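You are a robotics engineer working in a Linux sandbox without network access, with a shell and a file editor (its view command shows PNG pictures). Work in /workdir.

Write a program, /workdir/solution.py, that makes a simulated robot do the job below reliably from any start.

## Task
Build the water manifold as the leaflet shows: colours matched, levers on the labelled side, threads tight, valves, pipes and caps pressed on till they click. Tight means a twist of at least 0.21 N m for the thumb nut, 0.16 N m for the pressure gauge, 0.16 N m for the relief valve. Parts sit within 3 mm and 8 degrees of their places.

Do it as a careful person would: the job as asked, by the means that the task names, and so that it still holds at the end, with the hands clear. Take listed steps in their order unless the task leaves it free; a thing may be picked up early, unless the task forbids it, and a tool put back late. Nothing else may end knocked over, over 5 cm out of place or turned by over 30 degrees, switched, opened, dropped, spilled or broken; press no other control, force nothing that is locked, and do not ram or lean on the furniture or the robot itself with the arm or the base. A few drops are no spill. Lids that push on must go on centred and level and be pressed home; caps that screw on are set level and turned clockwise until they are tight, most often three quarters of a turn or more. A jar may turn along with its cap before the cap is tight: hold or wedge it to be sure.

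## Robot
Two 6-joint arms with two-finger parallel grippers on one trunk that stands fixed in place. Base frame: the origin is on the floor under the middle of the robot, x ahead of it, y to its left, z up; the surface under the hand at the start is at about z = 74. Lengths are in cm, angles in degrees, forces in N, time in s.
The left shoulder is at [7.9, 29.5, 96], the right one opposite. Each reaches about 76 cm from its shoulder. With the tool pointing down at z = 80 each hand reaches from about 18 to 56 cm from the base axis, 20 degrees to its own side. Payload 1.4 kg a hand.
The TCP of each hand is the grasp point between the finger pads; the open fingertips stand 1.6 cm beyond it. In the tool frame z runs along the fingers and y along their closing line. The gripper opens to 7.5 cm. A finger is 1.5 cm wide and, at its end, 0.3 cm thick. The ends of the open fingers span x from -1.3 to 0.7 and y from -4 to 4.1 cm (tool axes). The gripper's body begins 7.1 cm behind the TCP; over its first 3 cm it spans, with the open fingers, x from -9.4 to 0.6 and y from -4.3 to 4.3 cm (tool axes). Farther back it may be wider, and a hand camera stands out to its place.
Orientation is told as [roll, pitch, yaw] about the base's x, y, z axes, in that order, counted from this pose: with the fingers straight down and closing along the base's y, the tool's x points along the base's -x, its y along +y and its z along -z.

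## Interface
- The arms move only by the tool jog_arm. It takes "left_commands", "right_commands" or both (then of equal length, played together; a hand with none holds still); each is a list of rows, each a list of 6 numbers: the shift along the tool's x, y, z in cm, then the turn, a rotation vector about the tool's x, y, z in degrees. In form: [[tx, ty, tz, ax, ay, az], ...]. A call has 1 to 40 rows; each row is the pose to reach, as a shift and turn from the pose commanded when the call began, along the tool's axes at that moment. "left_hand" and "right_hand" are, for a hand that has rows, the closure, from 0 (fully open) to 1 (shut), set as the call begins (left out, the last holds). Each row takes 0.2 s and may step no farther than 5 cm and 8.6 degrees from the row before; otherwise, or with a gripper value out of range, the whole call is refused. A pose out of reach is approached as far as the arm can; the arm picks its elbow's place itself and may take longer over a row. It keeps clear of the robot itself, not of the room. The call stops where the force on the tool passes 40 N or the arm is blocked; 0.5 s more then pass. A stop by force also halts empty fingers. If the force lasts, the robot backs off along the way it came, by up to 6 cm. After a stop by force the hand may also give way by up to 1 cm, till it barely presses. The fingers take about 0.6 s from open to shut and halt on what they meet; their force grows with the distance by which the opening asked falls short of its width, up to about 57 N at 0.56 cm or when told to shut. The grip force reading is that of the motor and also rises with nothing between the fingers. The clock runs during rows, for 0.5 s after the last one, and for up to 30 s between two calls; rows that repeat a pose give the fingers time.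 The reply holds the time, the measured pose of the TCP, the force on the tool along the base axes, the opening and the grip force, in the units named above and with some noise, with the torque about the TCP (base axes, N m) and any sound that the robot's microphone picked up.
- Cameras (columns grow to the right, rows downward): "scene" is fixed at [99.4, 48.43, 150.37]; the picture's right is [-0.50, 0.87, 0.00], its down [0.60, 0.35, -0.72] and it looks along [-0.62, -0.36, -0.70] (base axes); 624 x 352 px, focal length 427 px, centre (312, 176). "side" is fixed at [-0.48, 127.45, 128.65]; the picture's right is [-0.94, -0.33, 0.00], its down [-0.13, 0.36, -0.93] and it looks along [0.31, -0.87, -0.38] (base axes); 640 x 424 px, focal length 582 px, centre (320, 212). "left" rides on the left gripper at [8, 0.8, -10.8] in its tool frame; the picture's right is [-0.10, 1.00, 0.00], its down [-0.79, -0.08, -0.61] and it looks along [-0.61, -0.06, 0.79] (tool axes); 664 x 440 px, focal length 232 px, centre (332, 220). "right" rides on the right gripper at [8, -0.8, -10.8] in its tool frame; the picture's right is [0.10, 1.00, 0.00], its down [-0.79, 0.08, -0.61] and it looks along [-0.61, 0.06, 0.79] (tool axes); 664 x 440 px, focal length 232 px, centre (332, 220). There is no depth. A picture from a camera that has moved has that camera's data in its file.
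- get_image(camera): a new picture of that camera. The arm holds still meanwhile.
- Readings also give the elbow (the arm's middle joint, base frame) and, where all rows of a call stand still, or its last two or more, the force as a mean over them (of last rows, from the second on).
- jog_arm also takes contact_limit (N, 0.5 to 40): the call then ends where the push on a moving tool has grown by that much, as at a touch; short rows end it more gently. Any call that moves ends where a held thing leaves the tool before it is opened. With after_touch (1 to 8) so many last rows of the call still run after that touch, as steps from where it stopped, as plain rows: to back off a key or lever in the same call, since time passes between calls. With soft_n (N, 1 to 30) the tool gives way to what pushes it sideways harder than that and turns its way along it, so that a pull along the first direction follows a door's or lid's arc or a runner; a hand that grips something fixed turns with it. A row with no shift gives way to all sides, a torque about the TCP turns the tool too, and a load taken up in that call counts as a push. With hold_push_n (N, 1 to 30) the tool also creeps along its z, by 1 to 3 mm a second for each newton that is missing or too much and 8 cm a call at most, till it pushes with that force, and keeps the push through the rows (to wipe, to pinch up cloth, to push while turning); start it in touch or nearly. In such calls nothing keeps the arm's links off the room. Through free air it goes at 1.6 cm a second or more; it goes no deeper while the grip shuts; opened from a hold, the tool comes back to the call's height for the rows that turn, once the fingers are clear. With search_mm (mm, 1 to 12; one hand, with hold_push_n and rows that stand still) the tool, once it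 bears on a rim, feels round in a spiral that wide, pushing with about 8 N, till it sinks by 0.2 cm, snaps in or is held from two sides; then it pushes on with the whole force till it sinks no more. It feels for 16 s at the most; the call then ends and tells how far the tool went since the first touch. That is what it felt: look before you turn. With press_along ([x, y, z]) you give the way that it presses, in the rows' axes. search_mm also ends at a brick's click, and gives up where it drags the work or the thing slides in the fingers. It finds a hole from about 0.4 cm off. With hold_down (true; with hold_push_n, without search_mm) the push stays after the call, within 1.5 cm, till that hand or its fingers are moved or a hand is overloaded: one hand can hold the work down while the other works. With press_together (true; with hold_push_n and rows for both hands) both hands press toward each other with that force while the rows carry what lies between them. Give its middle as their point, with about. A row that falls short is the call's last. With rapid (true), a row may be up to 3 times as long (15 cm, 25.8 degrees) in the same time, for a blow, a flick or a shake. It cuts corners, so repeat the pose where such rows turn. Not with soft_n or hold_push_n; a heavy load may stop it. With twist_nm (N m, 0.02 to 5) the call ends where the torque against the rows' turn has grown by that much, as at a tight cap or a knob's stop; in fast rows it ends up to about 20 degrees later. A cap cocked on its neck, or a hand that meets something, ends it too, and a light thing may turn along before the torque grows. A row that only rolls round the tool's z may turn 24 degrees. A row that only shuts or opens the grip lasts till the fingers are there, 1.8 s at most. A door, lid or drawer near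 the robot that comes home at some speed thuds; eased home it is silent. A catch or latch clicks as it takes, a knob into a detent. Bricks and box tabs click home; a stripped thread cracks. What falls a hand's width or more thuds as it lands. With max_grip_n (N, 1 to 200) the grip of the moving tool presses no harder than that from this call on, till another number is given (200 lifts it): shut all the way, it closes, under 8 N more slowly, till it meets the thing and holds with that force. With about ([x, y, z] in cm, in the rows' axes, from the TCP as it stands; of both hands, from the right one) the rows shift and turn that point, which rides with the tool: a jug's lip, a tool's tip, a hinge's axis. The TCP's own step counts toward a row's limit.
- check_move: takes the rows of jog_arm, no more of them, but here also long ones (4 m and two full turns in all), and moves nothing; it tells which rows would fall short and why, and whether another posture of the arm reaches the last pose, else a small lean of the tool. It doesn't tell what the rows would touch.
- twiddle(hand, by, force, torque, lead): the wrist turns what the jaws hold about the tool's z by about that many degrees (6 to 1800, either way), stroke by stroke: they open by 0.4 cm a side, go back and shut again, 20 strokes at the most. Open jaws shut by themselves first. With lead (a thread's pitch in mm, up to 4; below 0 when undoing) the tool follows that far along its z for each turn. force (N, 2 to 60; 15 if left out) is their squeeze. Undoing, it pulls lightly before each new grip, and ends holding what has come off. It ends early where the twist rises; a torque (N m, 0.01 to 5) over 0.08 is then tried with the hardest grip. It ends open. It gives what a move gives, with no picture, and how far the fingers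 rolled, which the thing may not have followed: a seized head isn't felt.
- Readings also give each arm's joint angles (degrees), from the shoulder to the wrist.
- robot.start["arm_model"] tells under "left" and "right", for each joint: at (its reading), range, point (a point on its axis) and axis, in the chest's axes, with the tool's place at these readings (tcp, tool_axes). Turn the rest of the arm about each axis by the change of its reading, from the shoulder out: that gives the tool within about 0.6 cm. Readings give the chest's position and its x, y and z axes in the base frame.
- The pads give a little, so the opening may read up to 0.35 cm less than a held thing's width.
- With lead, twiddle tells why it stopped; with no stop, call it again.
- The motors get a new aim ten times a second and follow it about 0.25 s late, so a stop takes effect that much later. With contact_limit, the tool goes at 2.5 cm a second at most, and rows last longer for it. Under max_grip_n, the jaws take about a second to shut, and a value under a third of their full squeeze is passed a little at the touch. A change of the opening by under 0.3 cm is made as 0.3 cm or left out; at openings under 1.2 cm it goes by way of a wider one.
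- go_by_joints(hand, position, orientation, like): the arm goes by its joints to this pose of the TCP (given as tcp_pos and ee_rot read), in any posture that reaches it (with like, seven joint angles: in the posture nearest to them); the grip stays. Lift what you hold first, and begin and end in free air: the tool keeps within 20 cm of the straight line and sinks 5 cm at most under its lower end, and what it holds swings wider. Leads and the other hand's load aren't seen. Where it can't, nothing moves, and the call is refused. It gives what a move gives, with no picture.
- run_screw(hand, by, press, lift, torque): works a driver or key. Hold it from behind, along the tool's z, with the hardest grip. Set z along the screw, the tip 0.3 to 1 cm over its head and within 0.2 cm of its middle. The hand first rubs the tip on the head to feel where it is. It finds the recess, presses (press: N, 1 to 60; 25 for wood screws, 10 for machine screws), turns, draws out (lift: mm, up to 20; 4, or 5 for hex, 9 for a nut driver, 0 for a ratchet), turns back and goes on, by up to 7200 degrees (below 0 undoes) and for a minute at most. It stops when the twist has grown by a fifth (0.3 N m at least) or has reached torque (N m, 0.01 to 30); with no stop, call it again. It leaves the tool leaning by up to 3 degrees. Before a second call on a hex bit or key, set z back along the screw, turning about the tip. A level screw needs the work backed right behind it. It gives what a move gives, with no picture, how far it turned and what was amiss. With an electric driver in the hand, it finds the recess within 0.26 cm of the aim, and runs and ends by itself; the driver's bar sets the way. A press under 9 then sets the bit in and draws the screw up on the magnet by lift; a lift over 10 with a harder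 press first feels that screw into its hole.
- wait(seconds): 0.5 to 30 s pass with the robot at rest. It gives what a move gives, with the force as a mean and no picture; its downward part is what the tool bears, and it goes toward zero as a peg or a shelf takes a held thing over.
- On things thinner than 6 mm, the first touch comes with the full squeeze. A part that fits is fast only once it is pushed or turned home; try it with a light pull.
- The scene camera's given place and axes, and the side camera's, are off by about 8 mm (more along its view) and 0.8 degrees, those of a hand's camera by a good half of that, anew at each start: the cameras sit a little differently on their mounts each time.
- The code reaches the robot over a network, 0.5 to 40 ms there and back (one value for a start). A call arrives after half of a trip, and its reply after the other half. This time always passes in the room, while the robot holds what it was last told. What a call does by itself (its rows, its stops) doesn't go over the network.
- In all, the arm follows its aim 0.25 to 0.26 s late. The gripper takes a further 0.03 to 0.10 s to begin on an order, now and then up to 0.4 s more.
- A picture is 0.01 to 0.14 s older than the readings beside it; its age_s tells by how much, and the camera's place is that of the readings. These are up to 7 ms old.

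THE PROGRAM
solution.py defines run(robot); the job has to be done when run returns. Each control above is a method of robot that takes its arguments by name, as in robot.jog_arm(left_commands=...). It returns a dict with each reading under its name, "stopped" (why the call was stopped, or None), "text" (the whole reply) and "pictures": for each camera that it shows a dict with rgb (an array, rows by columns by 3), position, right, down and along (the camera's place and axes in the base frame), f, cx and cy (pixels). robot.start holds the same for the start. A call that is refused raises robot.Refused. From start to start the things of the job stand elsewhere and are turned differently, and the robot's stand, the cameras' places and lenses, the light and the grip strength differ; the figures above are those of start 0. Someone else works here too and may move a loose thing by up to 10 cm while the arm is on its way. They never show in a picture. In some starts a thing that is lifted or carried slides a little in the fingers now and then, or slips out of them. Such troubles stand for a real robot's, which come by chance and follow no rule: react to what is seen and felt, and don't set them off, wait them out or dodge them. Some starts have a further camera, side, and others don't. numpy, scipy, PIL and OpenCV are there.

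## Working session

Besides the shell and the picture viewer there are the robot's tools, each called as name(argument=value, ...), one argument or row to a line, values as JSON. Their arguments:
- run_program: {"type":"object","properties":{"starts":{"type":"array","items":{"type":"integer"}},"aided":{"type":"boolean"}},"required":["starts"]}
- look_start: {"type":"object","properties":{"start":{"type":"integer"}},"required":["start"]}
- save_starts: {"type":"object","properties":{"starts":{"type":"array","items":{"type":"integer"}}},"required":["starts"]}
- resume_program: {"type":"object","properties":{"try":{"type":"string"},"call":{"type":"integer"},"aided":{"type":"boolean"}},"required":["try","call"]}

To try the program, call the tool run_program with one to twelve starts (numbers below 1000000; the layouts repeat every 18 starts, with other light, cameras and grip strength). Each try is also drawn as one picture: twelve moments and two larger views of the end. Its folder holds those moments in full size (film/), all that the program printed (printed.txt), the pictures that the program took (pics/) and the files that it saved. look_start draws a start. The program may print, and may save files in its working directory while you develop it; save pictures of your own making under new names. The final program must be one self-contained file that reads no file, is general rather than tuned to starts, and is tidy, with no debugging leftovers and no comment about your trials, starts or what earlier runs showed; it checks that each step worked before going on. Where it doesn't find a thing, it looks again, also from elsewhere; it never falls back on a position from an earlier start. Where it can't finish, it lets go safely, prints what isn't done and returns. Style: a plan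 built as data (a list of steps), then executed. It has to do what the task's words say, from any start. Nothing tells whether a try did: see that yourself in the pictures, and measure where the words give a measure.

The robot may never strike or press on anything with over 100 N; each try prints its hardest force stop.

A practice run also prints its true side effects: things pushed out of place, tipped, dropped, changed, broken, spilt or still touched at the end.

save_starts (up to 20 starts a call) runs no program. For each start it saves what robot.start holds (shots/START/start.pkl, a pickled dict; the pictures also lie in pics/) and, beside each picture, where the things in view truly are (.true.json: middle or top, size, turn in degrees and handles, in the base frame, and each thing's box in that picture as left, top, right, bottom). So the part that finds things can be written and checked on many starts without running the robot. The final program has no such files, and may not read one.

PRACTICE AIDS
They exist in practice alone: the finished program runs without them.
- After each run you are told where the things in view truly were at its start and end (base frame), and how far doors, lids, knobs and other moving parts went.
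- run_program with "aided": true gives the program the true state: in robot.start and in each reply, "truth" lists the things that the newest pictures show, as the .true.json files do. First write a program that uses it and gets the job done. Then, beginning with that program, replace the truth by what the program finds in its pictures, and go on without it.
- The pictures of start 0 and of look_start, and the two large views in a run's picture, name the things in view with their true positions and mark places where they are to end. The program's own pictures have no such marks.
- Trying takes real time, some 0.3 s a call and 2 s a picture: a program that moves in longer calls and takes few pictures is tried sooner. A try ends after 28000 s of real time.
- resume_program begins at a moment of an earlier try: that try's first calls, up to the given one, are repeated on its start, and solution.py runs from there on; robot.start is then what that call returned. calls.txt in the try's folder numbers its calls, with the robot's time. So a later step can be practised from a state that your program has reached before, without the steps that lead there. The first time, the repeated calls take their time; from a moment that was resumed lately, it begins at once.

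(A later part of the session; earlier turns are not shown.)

```bash
cd /workdir && cat src/27_colours.py | cut -c1-160 | head -40; cat src/30_vision.py src/35_detect.py
```

```text
# Each colour is a mixture of Gaussians over log red, log green/red and log blue/red, all relative to the table's
# wood. A row holds the colour, a weight, the mean and the lower triangle of the covariance's square root.
SHADES = [
    (WOOD, 0.01, -0.47, -0.04, -0.09, 0.213, 0.005, 0.030, 0.000, 0.037, 0.054),
    (WOOD, 0.06, -0.41, -0.04, -0.09, 0.202, 0.008, 0.029, 0.009, 0.037, 0.054),
    (WOOD, 0.93, 0.07, 0.00, 0.01, 0.163, 0.009, 0.025, 0.021, 0.020, 0.045),
    (BRASS, 0.01, -1.04, -0.27, -0.56, 0.268, 0.005, 0.064, -0.148, 0.072, 0.146),
    (BRASS, 0.34, -0.27, -0.22, -0.84, 0.145, 0.006, 0.041, -0.002, 0.073, 0.094),
    (BRASS, 0.03, -0.52, -0.15, -0.51, 0.266, 0.067, 0.071, 0.157, 0.133, 0.111),
    (BRASS, 0.54, 0.02, -0.06, -0.46, 0.226, 0.033, 0.036, 0.076, 0.062, 0.073),
    (BRASS, 0.09, 0.38, 0.14, 0.12, 0.121, 0.014, 0.064, 0.018, 0.168, 0.120),
    (BLACK, 0.02, -1.75, 0.16, 0.44, 0.217, -0.010, 0.044, -0.027, 0.048, 0.055),
    (BLACK, 0.40, -1.10, 0.06, 0.21, 0.202, 0.002, 0.039, 0.000, 0.054, 0.058),
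    (BLACK, 0.59, -0.73, 0.14, 0.40, 0.229, 0.014, 0.029, 0.033, 0.026, 0.046),
    (RED, 0.19, -0.03, -0.31, -0.28, 0.252, 0.192, 0.204, 0.215, 0.209, 0.072),
    (RED, 0.81, 0.17, -0.65, -0.51, 0.161, 0.023, 0.108, 0.043, 0.142, 0.054),
    (GREEN, 0.59, -0.95, 0.53, 0.25, 0.181, -0.020, 0.104, -0.026, 0.097, 0.058),
    (GREEN, 0.41, -0.39, 0.48, 0.39, 0.280, -0.173, 0.152, -0.110, 0.130, 0.062),
    (BLUE, 0.86, -0.96, 0.39, 1.04, 0.230, 0.008, 0.090, 0.008, 0.137, 0.051),
    (BLUE, 0.14, -0.75, 0.21, 0.72, 0.284, -0.013, 0.072, -0.031, 0.128, 0.061),
    (WHITE, 0.31, -0.16, 0.09, 0.24, 0.202, 0.010, 0.028, 0.024, 0.033, 0.048),
    (WHITE, 0.69, 0.00, 0.11, 0.29, 0.236, 0.027, 0.030, 0.062, 0.038, 0.048),
    (GREY, 1.00, -0.31, 0.22, 0.55, 0.153, 0.000, 0.023, 0.003, 0.011, 0.038),
    (BRIGHT, 0.15, -0.31, 0.13, 0.36, 0.231, -0.009, 0.036, -0.019, 0.043, 0.049),
    (BRIGHT, 0.85, 0.24, 0.17, 0.45, 0.214, 0.020, 0.032, 0.038, 0.035, 0.047),
    (COPPER, 0.13, -0.29, -0.13, -0.08, 0.292, 0.067, 0.074, 0.120, 0.138, 0.063),
    (COPPER, 0.73, -0.07, -0.23, -0.34, 0.282, 0.048, 0.053, 0.082, 0.101, 0.062),
    (COPPER, 0.14, 0.37, 0.12, 0.28, 0.122, 0.020, 0.100, 0.028, 0.187, 0.070),
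    (YELLOW, 0.16, 0.02, -0.09, -1.12, 0.185, 0.016, 0.029, -0.071, 0.025, 0.132),
    (YELLOW, 0.84, 0.31, -0.03, -0.78, 0.140, 0.018, 0.033, 0.099, 0.148, 0.199),
]


# ---------------------------------------------------------------- pictures

class Palette:
    """Tells colours apart in one camera's pictures, with the wooden table as the reference."""

    LEVELS = 56
    STEPS = np.round(np.sqrt(np.arange(256) / 255) * (LEVELS - 1)).astype(np.int32)

    def __init__(self, wood):
        self.wood = unit(wood)
        values = 255 * np.linspace(0, 1, self.LEVELS) ** 2
        logs = np.log(np.c_[tuple(combinations(values, values, values))] + 6) - np.log(wood + 6)
        logs[:, 1:] -= logs[:, :1]
        density = np.zeros((COLOURS, len(logs)))
        for colour, weight, *numbers in SHADES:
            root = np.zeros((3, 3))
            root[np.tril_indices(3)] = numbers[3:]
            apart = (logs - numbers[:3]) @ np.linalg.inv(root).T
            density[colour] += weight / root.diagonal().prod() * (1 + dot(apart, apart) / 12) ** -7.5
        density[WOOD] *= 4
        second, first = np.sort(density, axis=0)[-2:]
        rival = np.where(density == first, second, first)
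        self.table = np.round(255 * density / (density + 0.3 * rival + 0.02)).astype(np.uint8)
        self.table[SHINY] = 128

    def index(self, rgb):
        steps = self.STEPS[cv2.GaussianBlur(rgb, (0, 0), 0.6)]
        return (steps[..., 0] * self.LEVELS + steps[..., 1]) * self.LEVELS + steps[..., 2]


class Shot:
    """A hand camera's picture with the pose from which it was taken."""

    NEAR = 2.0

    def __init__(self, picture, camera, palette, hand=(), told=None):
        self.rgb = np.ascontiguousarray(picture["rgb"], np.uint8)
        self.focal, self.centre = picture["f"], np.array([picture["cx"], picture["cy"]])
        self.extent = np.array(self.rgb.shape[1::-1])
        self.camera, self.palette, self.hand, self.told = camera, palette, list(hand), told
        self.shades = palette.index(self.rgb) if palette else None
        self.open = cv2.erode(1 - self.cover(self.fingers()), np.ones((5, 5)), borderValue=0)

    def odds(self, colour):
        """For each pixel, from 0 to 1, how well it goes with a colour."""
        return self.palette.table[colour][self.shades] / np.float32(255)

    def odds_at(self, colours, pixels):
        columns, rows = self.cells(pixels)
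        return self.palette.table[colours, self.shades[rows, columns]] / np.float32(255)

    def cells(self, pixels):
        return (np.clip(pixels[..., k], 0, self.extent[k] - 1).astype(np.int32) for k in (0, 1))

    def shows(self, points, mask=None):
        """Which points lie in the picture, clear of the hand."""
        columns, rows = self.cells(self.project(points))
        return (self.depth(points) > self.NEAR) & ((self.open if mask is None else mask)[rows, columns] > 0)

    def cover(self, bodies):
        """The picture's pixels that some (solids, pose) pairs would fill."""
        mask = np.zeros(self.rgb.shape[:2], np.uint8)
        for solids, frame in bodies:
            for solid in solids:
                corners = self.ahead(apply(frame, solid.corners))
                if len(corners):
                    hull = cv2.convexHull(np.round(4 * self.project(corners) - 2).astype(np.int32))
                    cv2.fillConvexPoly(mask, hull, 1, shift=2)
        return mask

    def depth(self, points):
        return (points - self.origin) @ self.camera[:3, 2]

    def ahead(self, corners):
        """The corners of that piece of a convex solid which lies well before the camera."""
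        depth = self.depth(corners) - self.NEAR
        front, back = combinations(np.flatnonzero(depth > 0), np.flatnonzero(depth <= 0))
        shares = depth[front] / (depth[front] - depth[back])
        return np.vstack([corners[depth > 0], corners[front] + shares[:, None] * (corners[back] - corners[front])])

    @property
    def origin(self):
        return self.camera[:3, 3]

    def fingers(self):
        return [(solids, self.camera @ frame) for solids, frame in self.hand]

    def project(self, points):
        local = (np.asarray(points) - self.origin) @ self.camera[:3, :3]
        return self.centre + self.focal * local[..., :2] / np.maximum(local[..., 2:], 0.5)

    def rays(self, pixels):
        flat = (np.asarray(pixels, float) - self.centre) / self.focal
        return unit(np.concatenate([flat, np.ones(flat.shape[:-1] + (1,))], -1) @ self.camera[:3, :3].T)

    def at_height(self, pixels, height):
        rays = self.rays(pixels)
        return self.origin + rays * (height - self.origin[2]) / np.minimum(rays[..., 2:], -1e-3)

    def inside(self, pixels, border=2):
        return ((pixels > border) & (pixels < self.extent - border)).all(-1)

    @staticmethod
    def sample(image, pixels):
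        """The image's values at a two-dimensional array of pixels."""
        grid = (pixels - 0.5).astype(np.float32)
        return cv2.remap(image.astype(np.float32, copy=False), grid, None, cv2.INTER_LINEAR, borderMode=cv2.BORDER_REPLICATE)


def wood_colour(shots):
    """The usual colour of the table before the robot."""
    points = np.c_[tuple(combinations(np.arange(24, 52, 0.5), np.arange(-45, 45, 0.5), [TABLE]))]
    rgb = np.vstack([shot.sample(shot.rgb, shot.project(points[shot.shows(points)])[None])[0] for shot in shots])
    return np.median(rgb[rgb[:, 0] >= min(1.3, np.median(rgb[:, 0] / (rgb[:, 2] + 1))) * rgb[:, 2]], 0)


def outline(shot, solids, frame, others, spacing):
    """Points on a thing's visible colour edges: place on the thing, pixel, normal, colours inside and outside."""
    points, normals = [np.zeros((0, 3))], [np.zeros((0, 2))]
    for solid in solids:
        corners = shot.ahead(apply(frame, solid.corners))
        if not len(corners):
            continue
        hull = cv2.convexHull(shot.project(corners).astype(np.float32), returnPoints=False)[:, 0]
        ring = corners[np.r_[hull, hull[0]]]
        steps, depths = np.diff(shot.project(ring), axis=0), shot.depth(ring)
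        run = np.r_[0, np.cumsum(np.linalg.norm(steps, axis=1))]
        along = np.arange(spacing / 2, run[-1], spacing)
        side = np.searchsorted(run, along) - 1
        share = (along - run[side]) / (run[side + 1] - run[side])
        share = share * depths[side] / (share * depths[side] + (1 - share) * depths[side + 1])
        points.append(ring[side] + share[:, None] * (ring[side + 1] - ring[side]))
        normals.append(unit(steps[side] @ [[0, -1], [1, 0]]))
    points, normals = np.vstack(points), np.vstack(normals)
    pixels = shot.project(points)
    keep = shot.inside(pixels, 4) & (shot.depth(points) > shot.NEAR + 0.5)
    points, pixels, normals = points[keep], pixels[keep], normals[keep]
    count = len(points)
    rays = shot.rays(np.vstack([pixels - 0.4 * normals, pixels + 0.8 * normals, pixels + 3 * normals,
                                pixels - 3 * normals]))
    own_depth, own = cast([(solids, frame)], shot.origin, rays[:2 * count])
    other_depth, other = cast(others, shot.origin, rays)
    distance = np.linalg.norm(points - shot.origin, axis=1)
    outer = np.where(own_depth[count:] < other_depth[count:2 * count], own[count:], other[count:2 * count])
    keep = (own_depth[:count] < distance + 0.3) & (own_depth[count:] > distance - 0.3) & (outer != own[:count])
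    keep &= own[:count] != SHINY
    keep &= (other_depth.reshape(4, -1) > distance).all(0) & (own_depth[:count] > distance - 1.5)
    return apply(inverse(frame), points[keep]), pixels[keep], normals[keep], own[:count][keep], outer[keep]


def find_edges(shot, pixels, normals, inner, outer, reach):
    """How far along each normal the picture turns from the inner colour to the outer; NaN where it does not."""
    offsets = np.arange(-reach - 3, reach + 3.01, 0.5)
    lines = pixels[:, None] + offsets[None, :, None] * normals[:, None]
    rows = np.arange(len(pixels))
    rgb = ndimage.gaussian_filter1d(shot.sample(shot.rgb, lines), 1.2, axis=1)
    chance = ndimage.uniform_filter1d(shot.odds_at(inner[:, None], lines), 4, axis=1)
    fits = np.roll(chance, 4, 1) * (1 - np.roll(chance, -3, 1))
    step = np.roll(rgb, -4, 1) - np.roll(rgb, 4, 1)
    step[inner == GREY] = shot.palette.wood * shot.palette.wood.sum() - 1  # blind to the plate's dark, warm sides
    slope = np.maximum((np.gradient(rgb, axis=1) * unit(step)).sum(-1), 0)
    peaks = (slope >= np.roll(slope, 1, 1)) & (slope > np.roll(slope, -1, 1)) & (abs(offsets) <= reach)
    score = peaks * fits * np.minimum(slope / (0.03 * rgb.max(-1) + 2), 1.5) * shot.inside(lines, 3)
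    best = (score * (1 - 0.4 * (offsets / reach) ** 2)).argmax(1).clip(1, len(offsets) - 2)
    before, peak, after = slope[rows, best - 1], slope[rows, best], slope[rows, best + 1]
    found = offsets[best] + 0.25 * (before - after) / np.minimum(before - 2 * peak + after, -1e-6)
    return np.where(score[rows, best] > 0.12, found, np.nan)


@dataclass
class Fit:
    frame: np.ndarray
    information: np.ndarray
    hits: int
    total: int

    @property
    def share(self):
        return self.hits / max(self.total, 1)


def refine(shots, solids, frame, spread, others=(), reaches=(6, 4, 2.5, 1.5), spacing=2.0):
    """Fits a thing's pose to its edges. The spread is the covariance of the twist from the given pose."""
    prior, stiffness = frame, np.linalg.inv(spread + 1e-10 * np.eye(6))
    information, hits, total = np.zeros((6, 6)), 0, 0
    for reach in reaches:
        marks, total = [], 0
        for shot in shots:
            points, pixels, normals, inner, outer = outline(shot, solids, frame, [*others, *shot.fingers()], spacing)
            total += len(points)
            if len(points):
                offsets = find_edges(shot, pixels, normals, inner, outer, reach)
                good = np.isfinite(offsets)
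                marks.append((shot, points[good], (pixels + offsets[:, None] * normals)[good], normals[good]))
        if sum(len(mark[1]) for mark in marks) < 8:
            return Fit(frame, np.zeros((6, 6)), 0, total)
        for scale in max(reach / 4, 0.4) * np.array([3, 1.5, 1, 1]):
            misses, slopes = map(np.concatenate, zip(*(edge_misses(frame, *mark) for mark in marks)))
            weights = 1 / (1 + (misses / scale) ** 2) ** 2 / scale ** 2 * min(spacing / 6, 1)
            information = slopes.T @ (slopes * weights[:, None])
            pull = slopes.T @ (weights * misses) + stiffness @ twist_between(frame, prior)
            frame = nudged(frame, np.linalg.solve(information + stiffness, pull))
        hits = int((abs(misses) < 0.8).sum())
    return Fit(frame, information, hits, total)


def edge_misses(frame, shot, points, pixels, normals):
    """How far the found edges lie from the model's, in pixels, and how a twist of the thing changes that."""
    world = apply(frame, points)
    local = (world - shot.origin) @ shot.camera[:3, :3]
    flat = local[:, :2] / local[:, 2:]
    push = shot.focal / local[:, 2:] * np.c_[normals, -(normals * flat).sum(1)] @ shot.camera[:3, :3].T
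    misses = ((pixels - shot.centre - shot.focal * flat) * normals).sum(1)
    return misses, np.c_[np.cross(world - frame[:3, 3], push), push]


def carried(covariance, start, end):
    """A twist's covariance about one point, told about another."""
    change = np.eye(6)
    change[3:, :3] = np.cross(np.eye(3), end - start).T
    return change @ covariance @ change.T


def spreads(tilt, spin, across, up):
    return np.diag([tilt * DEG, tilt * DEG, spin * DEG, across, across, up]) ** 2


# ---------------------------------------------------------------- finding parts

SPINS = pose(rotation=about(Z, -15 * DEG * np.arange(24)))


def lattice(step, count):
    """Level shifts on a square grid, the shortest first."""
    shifts = np.c_[tuple(combinations(*[step * np.arange(-count, count + 1)] * 2, [0]))]
    return shifts[np.argsort(dot(shifts, shifts))]


def likeness(shot, kind, frame, mask, shifts=np.zeros((1, 3))):
    """How much a picture looks like a part at a pose, for each of some shifts of it.

    Gives the agreement (1 at best), the share of the part that is in view, and its area in square cm.
    """
    centre = apply(frame, kind.middle) + shifts.mean(0)
    points, colours, count, area = kind.face(unit(centre - shot.origin) @ frame[:3, :3])
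    local = ((apply(frame, points) - shot.origin) @ shot.camera[:3, :3]).astype(np.float32)
    local = local + (shifts @ shot.camera[:3, :3]).astype(np.float32)[:, None]
    columns, rows = shot.cells(shot.centre + shot.focal * local[..., :2] / np.maximum(local[..., 2:], 0.5))
    shown = mask[rows, columns]
    odds = shot.palette.table[colours, shot.shades[rows, columns]] * shown / np.float32(255)
    seen, spill = shown[:, :count].mean(1), odds[:, count:].sum(1) / (shown[:, count:].sum(1) + 1)
    return 2 * odds[:, :count].mean(1) - seen * (1 + spill * (0.6 + spill)), seen, area


def best_shots(shots, point, count=3):
    """The few pictures that show a place best."""
    near = point + np.array([[0, 0, 0], [2, 0, 0], [-2, 0, 0], [0, 2, 0], [0, -2, 0], [0, 0, 2]])
    seen = [shot for shot in shots if shot.shows(near).sum() >= 4]
    return sorted(seen, key=lambda shot: size(point - shot.origin) ** 2 / max(shot.origin[2] - point[2], 1)
                  + 5 * (~shot.shows(near)).sum())[:count]


def postures(kind, tumbled):
    """The ways in which a part may rest, each with its middle over the origin. Squat parts stand unless tumbled."""
    count = 90 if kind is BAR else 16
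    for rest in kind.rests if tumbled or kind.height > 4.5 else kind.rests[:1]:
        level = abs(rest[2, 2]) > 0.99
        for yaw in np.arange(1 if level and not kind.keyed else count) * 2 * math.pi / count:
            yield pose(rotation=about(Z, yaw)) @ rest


def polish(shot, kind, frame, mask):
    """Slides and turns a part on its floor till the picture fits best."""
    level = abs(frame[2, 2]) > 0.99 and not kind.keyed
    for step in (0.25, 0.12):
        shifts = lattice(step, 2)
        turns = [0] if level else step / kind.reach * np.array([0, -1, 1, -2, 2])
        frames = [swing(about(Z, yaw), apply(frame, kind.middle)) @ frame for yaw in turns]
        scores = np.array([likeness(shot, kind, each, mask, shifts)[0] for each in frames])
        best, shift = np.unravel_index(scores.argmax(), scores.shape)
        frame = shifted(frames[best], shifts[shift])
    return frame


def turn_lever(shot, kind, frame, mask):
    """Turns a valve about its axis till its lever is where the picture shows it. Other parts stay as they are."""
    if kind not in VALVES.values():
        return frame
    turns = np.arange(-60, 61, 5) * DEG
    frames = frame @ pose(rotation=about(Z, turns))
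    return frames[np.argmax([likeness(shot, kind, each, mask)[0][0] for each in frames] - 0.15 * abs(turns))]


class Sighting:
    """A part as it may be seen in some pictures. Each picture's pose is a little off, so each has its own frame."""

    def __init__(self, kind, frame, shot, shots, masks):
        self.kind, self.frames = kind, {shot: polish(shot, kind, frame, masks[shot])}
        frame, shifts = self.frames[shot], lattice(0.25, 4)
        for other in best_shots(shots, apply(frame, kind.middle)):
            if other is not shot:
                scores = likeness(other, kind, frame, masks[other], shifts)[0] - 0.15 * dot(shifts, shifts)
                self.frames[other] = shifted(frame, shifts[scores.argmax()])
        self.part, self.edges = Part(kind, frame), None
        self.weigh(masks)

    def weigh(self, masks):
        agreement, seen, area = np.array([np.hstack(likeness(shot, self.kind, frame, masks[shot]))
                                          for shot, frame in self.frames.items()]).T
        self.share = agreement.sum() / max(seen.sum(), 0.8, 0.5 * len(seen))
        self.worth = max(self.share, 0) * area.mean() * (1 if self.edges is None else 0.2 + 0.8 * self.edges)
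        self.worth *= 1 if self.part.frame[2, 2] > 0.9 else 0.9 if self.kind.height > 4.5 else 0.7

    def trace(self, masks, others):
        """Fits the part to its edges in each picture and notes how many of them are where they should be."""
        fits = {shot: refine([shot], self.kind.solids, frame, rest_spread(self.kind, frame, up=0.2), others, (3, 1.5))
                for shot, frame in self.frames.items()}
        self.edges = sum(fit.hits for fit in fits.values()) / (1 + sum(fit.total for fit in fits.values()))
        self.frames = {shot: fit.frame for shot, fit in fits.items()}
        self.part.frame = self.frames[best_shots(self.frames, self.part.centre)[0] if len(fits) > 1 else next(iter(fits))]
        self.weigh(masks)


def proposals(shots, kind, places, masks, tumbled):
    """Likely sightings of a part with its middle over some of these places."""
    found, frames = [], list(postures(kind, tumbled))
    tiles = np.unique(np.floor(places[:, :2] / 6), axis=0, return_inverse=True)[1].ravel()
    for tile in np.unique(tiles):
        shifts = places[tiles == tile]
        for shot in best_shots(shots, shifts.mean(0) + Z, 2):
            scores = np.array([likeness(shot, kind, frame, masks[shot], shifts)[0] for frame in frames])
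            for _ in range(4):
                best, shift = np.unravel_index(scores.argmax(), scores.shape)
                if scores[best, shift] < 0.1:
                    break
                found.append(Sighting(kind, shifted(frames[best], shifts[shift]), shot, shots, masks))
                alike = np.array([frame[:3, 2] @ frames[best][:3, 2] > 0.5 and (frame[:3, 0] @ frames[best][:3, 0] > 0.3
                                                                               or not kind.keyed) for frame in frames])
                scores[np.ix_(alike, np.linalg.norm(shifts - shifts[shift], axis=1) < 1.8)] = -1
    return found


def hints(shots, masks, colour, places):
    """Which places of a level grid have this colour somewhere above them."""
    best = 0
    for height in (1.0, 2.2, 3.6):
        points = places + Z * height
        shown = np.array([shot.shows(points, masks[shot]) & (np.linalg.norm(points - shot.origin, axis=-1) < 45)
                          for shot in shots])
        odds = np.array([shot.odds_at(colour, shot.project(points)) for shot in shots])
        best = np.maximum(best, (odds * shown).sum(0) / np.maximum(shown.sum(0), 1))
    return best > 0.35


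def overlap(first, second):
    """Whether two parts' solids run deep into each other."""
    if size(first.centre - second.centre) > first.kind.reach + second.kind.reach:
        return False
    for a, b in ((first, second), (second, first)):
        points = apply(inverse(b.frame) @ a.frame, np.vstack([a.kind.skin, a.kind.middle]))
        if min(solid.distance(points).min() for solid in b.kind.solids) < -0.55:
            return True
    return False


def find_parts(shots, scene, wanted, area, tumbled):
    """Looks for parts that are not yet known, in the area that some places span. Wanted counts them by kind."""
    cell, known = 0.45, scene.parts
    places = np.stack(np.meshgrid(*(np.arange(area[:, k].min() - 1, area[:, k].max() + 1, cell) for k in (0, 1)), [0],
                                  indexing="ij"), -1)[:, :, 0]
    places[..., 2] = scene.floor(places)
    others = [part.body for part in known] + scene.leaflet + [scene.beam]
    masks = {shot: shot.open * (1 - shot.cover(others)) for shot in shots}
    colours = {kind: {solid.colour for solid in kind.solids} - {SHINY} for kind in wanted}
    apart = {colour: cell * ndimage.distance_transform_edt(~hints(shots, masks, colour, places))
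             for colour in set().union(*colours.values())}
    candidates = []
    for kind in wanted:
        distances = np.sort([apart[colour] for colour in colours[kind]], axis=0)
        near = (distances[0] < 0.5) & (distances[:2].max(0) < kind.reach - 0.3)
        if kind is BAR:
            near = (apart[BRIGHT] < 0.4) & (apart[COPPER] < 5)
        candidates += proposals(shots, kind, places[near], masks, tumbled)
    found = []
    while candidates := [each for each in candidates if each.share > 0.25]:
        best = max(candidates, key=lambda each: each.worth)
        part = best.part
        if sum(each.kind is part.kind for each in found) >= wanted[part.kind] or any(
                overlap(part, other) for other in [*known, *found]):
            candidates.remove(best)
            continue
        if best.edges is None:
            best.trace(masks, [each.body for each in [*known, *found]])
            continue
        candidates.remove(best)
        log('  found', part.kind.name, part.centre, part.frame[2, 2].round(2), round(best.share, 2), round(best.edges, 2))
        for shot in shots:
            masks[shot] = masks[shot] * (1 - shot.cover([(part.kind.solids, best.frames.get(shot, part.frame))]))
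        for each in candidates:
            if size(each.part.centre - part.centre) < each.kind.reach + part.kind.reach + 4:
                each.weigh(masks)
        found.append(part)
    return found


def clear_view(shot, scene, part):
    """The pixels of a picture in which nothing can stand before a part."""
    nearer = [other.body for other in scene.parts
              if size(other.centre - shot.origin) < size(part.centre - shot.origin) - 1]
    return shot.open * (1 - shot.cover(nearer + [scene.beam] * int(shot.origin[0] < part.centre[0])))


def track(shots, scene, part, slack=1.2):
    """Corrects a resting part's pose by close pictures. Gives whether it is there, or None if it is out of view."""
    kind, others = part.kind, [scene.beam, *scene.bodies(part)]
    mask, shifts = clear_view(shots[-1], scene, part), lattice(slack / 5, 5)
    agreement, seen, _ = likeness(shots[-1], kind, part.frame, mask, shifts)
    if seen[0] < 0.5:
        return None
    frame = shifted(part.frame, shifts[(agreement - 0.1 * dot(shifts, shifts)).argmax()])
    frame = polish(shots[-1], kind, frame, mask)
    fit = refine(shots, kind.solids, frame, rest_spread(kind, frame, up=0.3), others, (5, 3, 2, 1.5))
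    agreement, seen, _ = likeness(shots[-1], kind, fit.frame, mask)
    log('  track', kind.name, (agreement[0] / max(seen[0], 0.5)).round(2), round(fit.share, 2), tw(part.frame, fit.frame)) if size(part.centre - shots[-1].origin) < 19 and slack != 1.0 else 0
    if agreement[0] < 0.2 * seen[0] or fit.share < 0.35:
        return False
    part.frame = fit.frame
    return True


def second_thought(shot, scene, part):
    """Gives a part another colour or turns it round if a close picture fits that better. Tells if it did."""
    kind, frame = part.kind, part.frame
    lying = abs(frame[2, 2]) < 0.5 and not kind.keyed
    flipped = swing(about(Z, math.pi), part.centre) @ frame if lying else frame @ swing(about(X, math.pi), kind.middle)
    family = next((list(kinds.values()) for kinds in (VALVES, PIPES) if kind in kinds.values()), [kind])
    frames = [frame, flipped] if abs(frame[2, 2]) < 0.5 else [frame]
    if frame[2, 2] > 0.9 and kind in VALVES.values():
        frames = frame @ SPINS
    mask = clear_view(shot, scene, part)
    rivals = [(other, polish(shot, other, each, mask)) for other in family for each in frames]
    scores = np.array([likeness(shot, *rival, mask)[0][0] for rival in rivals])
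    log('  rivals', scores.reshape(len(family), -1).max(1), scores.reshape(len(family), -1)[family.index(kind)]) if len(scores) > 1 else 0
    if scores.max() < scores[family.index(kind) * len(frames)] + 0.08:
        return False
    part.kind, part.frame = rivals[scores.argmax()]
    return True


def rest_spread(kind, frame, across=0.4, up=0.12):
    """How far a resting part may be from a rough pose."""
    upright = abs(frame[2, 2]) > 0.99
    spin = 2 if kind is BAR else 12
    spread = spreads(0.3, 0.01 if upright and not kind.keyed else spin, across, up)
    return carried(spread, apply(frame, kind.middle), frame[:3, 3])
```

```bash
cd /workdir && cat src/40_arm.py src/45_scene.py src/50_motion.py
```

```text
# ---------------------------------------------------------------- arm geometry and calibration

class Chain:
    """Forward and inverse kinematics of one arm as its motors tell them."""

    JOINTS = [0, 1, 3, 4, 5, 6]
    STIFFNESS = np.array([80, 80, 80, 10, 10, 10])
    MASSES = np.array([[0, 0, 0, 0, 0, 0, 0], [0, 0.7, 0.7, 0, 0, 0, 0], [0, 0, 0.5, 0.5, 0, 0, 0],
                       [0, 0, 0, 0, 0.45, 0, 0], [0, 0, 0, 0, 0, 0.4, 0], [0, 0, 0, 0, 0, 0.35, 0.35]])
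    SHARES = np.cumsum(MASSES[::-1], 0)[::-1]

    def __init__(self, model, chest):
        def of(key):
            return np.array(model[key], float)[self.JOINTS]
        self.rest, self.limits = of("at") * DEG, of("range") * DEG
        self.points, self.axes = of("point") + chest, unit(of("axis"))
        self.tool = pose(np.array(model["tcp"]) + chest, turn(rotvec_of(np.array(model["tool_axes"]).T)))
        self.wrist = self.points[4] + self.axes[4] * (self.axes[4] @ (self.points[5] - self.points[4]))
        self.wrist_in_tool = apply(inverse(self.tool), self.wrist)

    def forward(self, joints):
        """The tool's pose, and each joint's axis and a point on it."""
        motions = swing(about(self.axes, joints - self.rest), self.points)
        for k in range(1, 6):
            motions[..., k, :, :] = motions[..., k - 1, :, :] @ motions[..., k, :, :]
        return motions[..., 5, :, :] @ self.tool, turned(motions, self.axes), apply(motions, self.points)

    def weight_torques(self, tool, axes, points):
        moments = self.SHARES @ np.concatenate([points, tool[..., None, :3, 3]], -2)
        levers = moments - self.SHARES.sum(1)[:, None] * points
        return 0.0981 * (axes[..., 1] * levers[..., 0] - axes[..., 0] * levers[..., 1])

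    def levers(self, joints, point):
        """Each joint's torque, in N m, for each newton with which the hand pushes down at a point."""
        _, axes, points = self.forward(joints)
        return -np.cross(axes, point - points)[..., 2] / 100

    def most_push(self, joints, point):
        """The push at a point beyond which the wrist gives way so far that the arm counts as blocked."""
        return 11 * DEG / abs(self.levers(joints, point) / self.STIFFNESS)[..., 3:].max(-1)

    def backward(self, tool):
        """Joint angles for a pose, elbow up; NaN where the arm is too short."""
        axes, points = self.axes, self.points
        pitch = axes[1]
        base = angle_about(axes[0], self.wrist - points[0], apply(tool, self.wrist_in_tool) - points[0])
        flat = swing(about(axes[0], -base), points[0]) @ tool
        change = flat[..., :3, :3] @ self.tool[:3, :3].T
        roll_axis = change @ axes[5]
        side_axis = np.cross(pitch, roll_axis) * np.sign(np.cross(pitch, axes[5]) @ axes[4])
        bend = angle_about(pitch, axes[4], side_axis)
        bent = about(pitch, bend)
        span = apply(flat, self.wrist_in_tool) + bent @ (points[3] - self.wrist) - points[1]
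        upper, lower = points[2] - points[1], points[3] - points[2]
        cosine = (dot(span, span) - upper @ upper - lower @ lower) / (2 * size(upper) * size(lower))
        elbow = np.arccos(np.where(abs(cosine) < 1, cosine, np.nan)) - angle_about(pitch, upper, lower)
        shoulder = angle_about(pitch, upper + about(pitch, elbow) @ lower, span)
        side = angle_about(bent @ axes[4], bent @ axes[5], roll_axis)
        roll = angle_about(roll_axis, bent @ axes[4], change @ axes[4])
        return wrap(self.rest + np.stack([base, shoulder, elbow, bend - shoulder - elbow, side, roll], -1))

    def margin(self, joints):
        """How far the joints stay from their limits, with 3 degrees for each cm of reach that is left."""
        upper, lower = self.points[2] - self.points[1], self.points[3] - self.points[2]
        span = upper + about(self.axes[1], joints[..., 2] - self.rest[2]) @ lower
        spare = (size(upper) + size(lower) - np.linalg.norm(span, axis=-1)) * 3 * DEG
        limits = np.minimum(joints - self.limits[:, 0], self.limits[:, 1] - joints).min(-1)
        return np.nan_to_num(np.minimum(limits, spare), nan=-1.0)


class Calibration:
    """Where the hand camera truly is, given what the motors tell.

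    The unknowns are the pose of the arm's foot, the joints' zero errors, their sag under weight and the
    camera's pose on the last link. They are fitted to the views of the mounting plate.
    """

    PRIOR = np.r_[0, -0.9 * DEG, 0, 0, 0, 0, np.zeros(4), np.array([0.05, 0.08, 0.45, 1.0]) * DEG, np.zeros(6)]
    SPREAD = np.r_[np.array([0.3, 0.4, 8.0]) * DEG, 6.0, 6.0, 0.5, np.array([0.9, 0.9, 2.5, 2.5]) * DEG,
                   np.array([0.04, 0.08, 0.2, 0.4]) * DEG, np.array([0.6, 0.6, 4.0]) * DEG, 0.6, 0.6, 0.6]
    JITTER = np.array([0.09, 0.03, 0.03, 0.04, 0.04, 0.04]) * DEG
    PLAY = 0.11 * DEG

    def __init__(self, chain):
        self.chain, self.values, self.views = chain, self.PRIOR.copy(), []
        self.covariance = np.diag(self.SPREAD ** 2)

    @property
    def foot(self):
        """The rigid motion from the told pose of the arm's foot to the true one."""
        return pose(self.values[3:6]) @ swing(turn(self.values[:3]), self.chain.points[0])

    @property
    def give(self):
        """How far each joint bends for a N m without its motor telling."""
        return np.r_[0, self.values[10:14], 0]

    def arm_error(self, joints, slack=0.0):
        """The rigid motion from the told pose of the last link to the true one."""
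        values = self.values
        told, axes, points = self.chain.forward(joints)
        bent = joints + np.r_[slack, values[6:10], 0] + self.give * self.chain.weight_torques(told, axes, points)
        return self.foot @ self.chain.forward(bent)[0] @ inverse(told)

    def mount_error(self, told_lens):
        """The camera's true pose in the told axes of the tool."""
        return nudged(told_lens, self.values[14:])

    def camera(self, joints, slack, told_tool, told_lens):
        return self.arm_error(joints, slack) @ told_tool @ self.mount_error(told_lens)

    def sensitivity(self, joints, camera):
        """The camera's twist for each unknown, and the covariance that the joints' play adds."""
        tool, axes, points = self.chain.forward(joints)
        at, none = camera[:3, 3], np.zeros((3, 3))
        by_joint = np.c_[axes, np.cross(axes, at - points)]
        weights = self.chain.weight_torques(tool, axes, points)[1:5, None]
        rows = np.vstack([np.c_[np.eye(3), np.cross(np.eye(3), at - points[0])], np.c_[none, np.eye(3)],
                          by_joint[1:5], by_joint[1:5] * weights,
                          np.c_[tool[:3, :3].T, none], np.c_[none, tool[:3, :3].T]])
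        play = by_joint.T @ np.diag(self.JITTER ** 2) @ by_joint
        return rows.T, play + np.diag([0.03 * DEG] * 3 + [0.02] * 3) ** 2

    def uncertainty(self, joints, camera):
        slopes, play = self.sensitivity(joints, camera)
        return slopes @ self.covariance @ slopes.T + play

    def learn(self, told, camera, information):
        """Adds a measured camera pose and fits the unknowns anew."""
        slopes, play = self.sensitivity(told[0], camera)
        weight = np.linalg.inv(np.linalg.inv(information + 1e-3 * np.eye(6)) + play)
        self.views.append((told, camera, slopes, weight))
        for _ in range(3):
            normal = np.diag(self.SPREAD ** -2.0)
            pull = normal @ (self.PRIOR - self.values)
            for view, seen, slopes, weight in self.views:
                miss = twist_between(self.camera(*view), seen)
                trust = 1.0 if seen is camera and _ == 0 else 1 / (1 + miss @ weight @ miss / 40)
                normal = normal + trust * slopes.T @ weight @ slopes
                pull = pull + trust * slopes.T @ weight @ miss
            self.covariance = np.linalg.inv(normal)
            self.values = self.values + self.covariance @ pull


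# ---------------------------------------------------------------- what stands on the table

@dataclass(eq=False)
class Part:
    kind: Kind
    frame: np.ndarray
    mounted: bool = False
    clicked: bool = False

    @property
    def centre(self):
        return apply(self.frame, self.kind.middle)

    @property
    def body(self):
        return self.kind.solids, self.frame


class Obstacles:
    """The table and some (solids, pose) pairs, ready for tests of clearance."""

    def __init__(self, bodies):
        self.planes, self.boxes = [], []
        for solids, frame in bodies:
            for solid in solids:
                corners = apply(frame, solid.corners)
                self.planes.append(solid.planes @ inverse(frame))
                self.boxes.append([corners.min(0), corners.max(0)])
        self.boxes = np.array(self.boxes).reshape(-1, 2, 3)

    def gap(self, spheres, enough=1.5):
        """The least distance from some balls to any obstacle, up to what is enough."""
        centres, radii = spheres[:, :3], spheres[:, 3]
        least = min(enough, (centres[:, 2] - radii).min() - TABLE)
        low, high = centres - (radii + enough)[:, None], centres + (radii + enough)[:, None]
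        for k in np.flatnonzero((self.boxes[:, 0] < high.max(0)).all(1) & (self.boxes[:, 1] > low.min(0)).all(1)):
            near = np.flatnonzero(low[:, 2] < self.boxes[k, 1, 2])
            near = near[(low[near] < self.boxes[k, 1]).all(1) & (high[near] > self.boxes[k, 0]).all(1)]
            if len(near):
                planes = self.planes[k]
                least = min(least, ((centres[near] @ planes[:, :3].T + planes[:, 3]).max(1) - radii[near]).min())
        return least


def placed(frames, spheres):
    """Balls given in a frame's axes, for one frame or for many."""
    frames = frames.reshape(-1, 4, 4)
    centres = spheres[:, :3] @ frames[:, :3, :3].swapaxes(1, 2) + frames[:, None, :3, 3]
    return np.c_[centres.reshape(-1, 3), np.tile(spheres[:, 3], len(frames))]


class Scene:
    """All that is known to stand on the table."""

    def __init__(self):
        self.plate, self.trunk, self.leaflet, self.trays, self.parts = None, np.eye(4), [], {}, []
        self.surveyed, self.leaflet_seen = False, False

    @property
    def beam(self):
        """The robot's body as it may hide things from a camera."""
        return TRUNK, shifted(self.trunk, (0.8, 0, 0.4))

    def missing(self):
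        """How many parts of each kind are not known to be anywhere."""
        counts = {kind: count - sum(part.kind is kind for part in self.parts) for kind, count in STOCK.items()}
        return {kind: count for kind, count in counts.items() if count > 0}

    def forget(self, part):
        self.parts = [other for other in self.parts if other is not part]

    def move_plate(self, frame):
        for part in self.parts:
            if part.mounted:
                part.frame = frame @ inverse(self.plate) @ part.frame
        self.plate = frame

    def fixtures(self):
        found = [] if self.plate is None else [(PLATE + STUDS, self.plate)]
        return found + self.leaflet + [(TRAY + PEGS[side], frame) for side, frame in self.trays.items()]

    def bodies(self, *skip):
        return [part.body for part in self.parts if part not in skip]

    def obstacles(self, *skip, wary=False):
        """What may be in the way. A wary move also keeps over all that could stand unseen on the table."""
        unseen = [(UNSEEN, np.eye(4))] if wary or not self.surveyed else []
        return Obstacles([(TRUNK, self.trunk), *unseen, *self.fixtures(), *self.bodies(*skip)])

    def floor(self, places):
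        """The height of what a loose thing would stand on."""
        height = np.full(places.shape[:-1], TABLE)
        stands = [(self.plate, PLATE_WIDTH, PLATE_LENGTH, PLATE_TOP),
                  *[(frame, TRAY_LENGTH, TRAY_WIDTH, TRAY_FLOOR) for frame in self.trays.values()]]
        for frame, length, width, top in stands:
            local = (places[..., :2] - frame[:2, 3]) @ frame[:2, :2]
            height[(abs(local) < [length / 2, width / 2]).all(-1)] = TABLE + top
        return height


# ---------------------------------------------------------------- moving and looking with one arm

CLEAR = 1.3


class Arm:
    """One arm with its hand camera. Poses are true ones unless they are called told."""

    def __init__(self, robot, side, scene):
        self.robot, self.side, self.sign, self.scene = robot, side, 1 if side == "left" else -1, scene
        self.chain = Chain(robot.start["arm_model"][side], np.array(robot.start["chest position"]))
        self.calibration = Calibration(self.chain)
        self.joints, self.slack, self.held, self.hold, self.held_width = None, 0.0, None, np.eye(4), 0.0
        self.take(robot.wait(seconds=1))
        self.command = self.told
        picture = robot.get_image(camera=side)["pictures"][side]
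        self.told_lens = inverse(self.told) @ self.told_camera(picture)
        self.lens = self.told_lens
        self.palette = None

    @staticmethod
    def told_camera(picture):
        axes = np.c_[picture["right"], picture["down"], picture["along"]]
        return pose(picture["position"], turn(rotvec_of(axes)))

    def take(self, reply):
        def reading(name):
            return np.array(reply[f"{self.side}_{name}"], float)
        rotation = Rotation.from_euler("xyz", reading("ee_rot"), degrees=True).as_matrix()
        self.told = pose(reading("tcp_pos"), rotation @ TOOL_DOWN)
        joints, rough = self.chain.backward(self.told), reading("joint angles")[Chain.JOINTS] * DEG
        if not abs(joints - rough).max() < DEG:
            joints = rough
        if self.joints is not None:
            self.slack = float(np.clip(self.slack - joints[0] + self.joints[0], -Calibration.PLAY, Calibration.PLAY))
        self.joints, self.width, self.moment = joints, float(reading("width")), reading("moment")
        if self.held and any(sound in reply["text"] for sound in ("snap", "click")):
            self.held.clicked = True
        log_force(self, reading("ft_force"), reply)
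        return reply

    @property
    def tool(self):
        return self.calibration.camera(self.joints, self.slack, self.told, self.told_lens) @ inverse(self.lens)

    @property
    def load(self):
        """The pose of the held part."""
        return self.tool @ self.hold

    @property
    def lead(self):
        """How far the command lies below the tool; the soft arm pushes the harder the more that is."""
        return self.told[2, 3] - self.command[2, 3]

    @property
    def link_to_tool(self):
        return self.calibration.mount_error(self.told_lens) @ inverse(self.lens)

    def tool_at(self, joints):
        return self.calibration.arm_error(joints) @ self.chain.forward(joints)[0] @ self.link_to_tool

    def solve(self, tool):
        """The joints that put the tool at a true pose, or at each of many; NaN where it is out of reach."""
        link = tool @ inverse(self.link_to_tool)
        joints = self.chain.backward(inverse(self.calibration.arm_error(self.joints)) @ link)
        for _ in range(3):
            joints = self.chain.backward(inverse(self.calibration.arm_error(joints)) @ link)
        return joints

    def margin(self, tool):
        return self.chain.margin(self.solve(tool))

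    def reach(self, tool):
        joints = self.solve(tool)
        if self.chain.margin(joints) < 0:
            raise Trouble(f"the {self.side} arm cannot reach {tool[:3, 3].round(1)}")
        return joints

    def balls_at(self, joints, width):
        """Balls that cover the hand, the wrist and the forearm."""
        points = self.chain.forward(joints)[2].reshape(-1, 6, 3)
        limb = np.vstack([points[:, 4], *[points[:, 3] * (1 - s) + points[:, 2] * s for s in (0, 0.25, 0.5)]])
        return np.vstack([placed(self.tool_at(joints), hand_balls(width)), balls(limb, 5.5)])

    def gap_at(self, joints, obstacles, width=None):
        spheres = self.balls_at(joints, self.width if width is None else width)
        if self.held:
            spheres = np.vstack([spheres, placed(self.tool_at(joints) @ self.hold, balls(self.held.kind.skin, 0))])
        return obstacles.gap(spheres)

    def play(self, poses, width=None, **options):
        """Runs through told poses, one a row. Gives the last reply."""
        for first in range(0, len(poses), 40):
            batch = poses[first:first + 40]
            steps = [inverse(self.command) @ told for told in batch]
            rows = [[*map(float, step[:3, 3]), *map(float, rotvec_of(step[:3, :3]) / DEG)] for step in steps]
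            if width is not None:
                options[f"{self.side}_hand"] = float(np.clip(1 - width / OPEN, 0, 1))
            try:
                reply = self.take(self.robot.jog_arm(**{f"{self.side}_commands": rows}, **options))
            except self.robot.Refused as refusal:
                raise Trouble(f"a move of the {self.side} arm was refused: {refusal}") from None
            self.command = pose(batch[-1][:3, 3], turn(rotvec_of(batch[-1][:3, :3])))
            if "out of reach" in reply["text"] and not reply["stopped"]:
                reply["stopped"] = "a row fell short"
            if reply["stopped"]:
                self.command = self.told
                break
        return reply

    def sweep(self, start, goal, stride, twist):
        """Joint angles from one posture to another, in steps no longer than these."""
        count = int(abs(goal - start).max() / twist) + 1
        while True:
            joints = np.linspace(start, goal, count + 1)
            tools = self.chain.forward(joints)[0]
            turns = np.linalg.norm(rotvec_of(tools[1:, :3, :3] @ tools[:-1, :3, :3].swapaxes(1, 2)), axis=1)
            worst = max(turns.max() / twist, np.linalg.norm(np.diff(tools[:, :3, 3], axis=0), axis=1).max() / stride)
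            if worst <= 1:
                return joints[1:]
            count = int(count * worst) + 1

    def route(self, goal, width):
        """Postures that lead to a posture through free air, high over the table where that can be done."""
        known, wary, start = self.scene.obstacles(self.held), self.scene.obstacles(self.held, wary=True), self.joints
        need = min(CLEAR, self.gap_at(start, known, width) - 0.1, self.gap_at(goal, known, width) - 0.1)

        def free(a, b, obstacles=known):
            return self.gap_at(self.sweep(a, b, 1.5, 6 * DEG), obstacles, width) >= need

        def escapes(end):
            tool = self.tool_at(end)
            inwards = unit((self.chain.points[0] - tool[:3, 3]) * [1, 1, 0])
            lifts = [Z * up + inwards * back for up in (3, 6, 9, 13, 18) for back in (0, 3, 8)]
            raised = [joints for joints in self.solve(shifted(tool, lifts)) if self.chain.margin(joints) > 0]
            return [end] + [joints for joints in raised if free(end, joints)]

        if free(start, goal, known if size((self.tool_at(goal) - self.tool)[:2, 3]) < 5 else wary):
            return [goal]
        ends, high = [escapes(start), escapes(goal)], np.array([0, 105, 60, 90]) * DEG
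        for obstacles in (wary, known):
            clear = [[joints for joints in each if self.gap_at(joints, obstacles, width) >= need] for each in ends]
            pairs = sorted(itertools.product(*clear), key=lambda pair: size(pair[0] - start) + size(pair[1] - goal))
            ways = pairs[::1 + len(pairs) // 20] + [[a, np.r_[a[0], high, a[5]], np.r_[b[0], high, b[5]], b]
                                                    for a, b in pairs[::-1 - len(pairs) // 8]]
            for way in ways:
                if all(free(a, b, obstacles) for a, b in zip(way, way[1:])):
                    return [*way, goal]
        raise Trouble(f"the {self.side} arm finds no free way")

    def travel(self, tool, width=None):
        """Goes to a pose through free air."""
        if not abs(self.chain.backward(self.command) - self.joints).max() < 10 * DEG:
            self.play(self.path(self.told, 2.0))
        way = [self.chain.backward(self.command)]
        way += self.route(self.reach(tool), self.width if width is None else max(width, self.width))
        joints = np.vstack([[*self.sweep(a, b, 3.0, 7.5 * DEG), b] for a, b in zip(way, way[1:]) if size(a - b) > 0])
        self.check(self.play(self.chain.forward(joints)[0], width))

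    def path(self, goal, step):
        twist = twist_between(self.command, goal)
        count = int(max(size(twist[3:]) / step, size(twist[:3]) / (6 * DEG))) + 1
        return nudged(self.command, twist * np.linspace(0, 1, count + 1)[1:, None])

    def line(self, tool, step=2.0, width=None, **options):
        """Goes straight to a pose."""
        return self.play(self.path(self.chain.forward(self.reach(tool))[0], step), width, **options)

    def shift(self, by, step=2.0, width=None, **options):
        return self.play(self.path(shifted(self.command, by), step), width, **options)

    @property
    def emptied(self):
        """Whether the part that should be held is gone from between the fingers."""
        return self.held is not None and self.width < 0.6 * self.held_width

    def check(self, reply):
        if self.emptied:
            raise Trouble(f"the {self.held.kind.name} slipped out of the {self.side} hand")
        if reply["stopped"]:
            raise Trouble(f"the {self.side} arm was stopped: {reply['stopped']}")

    def settle(self, tool, within=0.06, height=0.15, rounds=14):
        """Nudges the soft arm till it rests at a pose."""
        lead = self.command - self.told
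        for _ in range(rounds):
            if size((self.command - self.told - lead)[:3, 3]) > 1.8:
                self.play(self.path(self.told, 1.0))
                raise Trouble(f"the {self.side} hand is held up by something")
            miss = twist_between(self.tool, tool)
            if size(miss[3:5]) < within and abs(miss[5]) < height and size(miss[:3]) < 0.8 * DEG:
                return True
            miss[3:] *= min(1.0, 1.0 / (size(miss[3:]) + 1e-9))
            miss[:3] *= min(0.6, 3 * DEG / (size(miss[:3]) + 1e-9))
            self.check(self.play([nudged(self.command, 0.8 * miss)]))
        return False

    def look(self):
        self.take(self.robot.wait(seconds=0.5))
        picture = self.robot.get_image(camera=self.side)["pictures"][self.side]
        told = (self.joints, self.slack, self.told_camera(picture) @ inverse(self.told_lens), self.told_lens)
        hand = [(solids, inverse(self.lens) @ frame) for solids, frame in hand_bodies(self.width)]
        camera = self.calibration.camera(*told)
        if self.palette is None:
            self.palette = Palette(wood_colour([Shot(picture, camera, None, hand)]))
        return Shot(picture, camera, self.palette, hand, told)

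    def aimed(self, target, distance, yaw, pitch, roll=0.0, drop=-25 * DEG):
        """Tool poses from which the camera shows a point some angle below the picture's middle."""
        cameras = tool_pose((0, 0, 0), yaw, pitch, roll) @ self.lens
        rays = turned(cameras, [0, math.sin(drop), math.cos(drop)])
        cameras[..., :3, 3] = target - rays * np.asarray(distance)[..., None]
        return cameras @ inverse(self.lens), rays

    def first_free(self, tools, costs):
        """The cheapest of some poses that is in reach and clear of everything."""
        joints, obstacles = self.solve(tools), self.scene.obstacles(self.held)
        order = np.argsort(costs + 0.1 * np.linalg.norm(joints - self.joints, axis=1))
        for k in order[self.chain.margin(joints)[order] > 4 * DEG][:600]:
            if self.gap_at(joints[k], obstacles) >= 1.5:
                return tools[k]
        raise Trouble(f"the {self.side} arm finds no place to look from")

    def look_at(self, target, distance, along=-Z):
        """Takes a picture of a point from about this far and in about this direction."""
        yaw, pitch, roll, far = combinations(np.arange(-135, 136, 15) * DEG, np.arange(-45, 21, 10) * DEG,
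                                             np.arange(-30, 31, 15) * DEG, distance * np.array([0.85, 1, 1.2, 1.5]))
        tools, rays = self.aimed(target, far, yaw, pitch, roll)
        hidden = np.isfinite(cast([(TRUNK, self.scene.trunk)], target + 2 * Z, -rays)[0])
        costs = angle_between(rays, along) + abs(far / distance - 1) + 0.3 * abs(roll) + 5 * hidden
        self.travel(self.first_free(tools, costs))
        return self.look()
```

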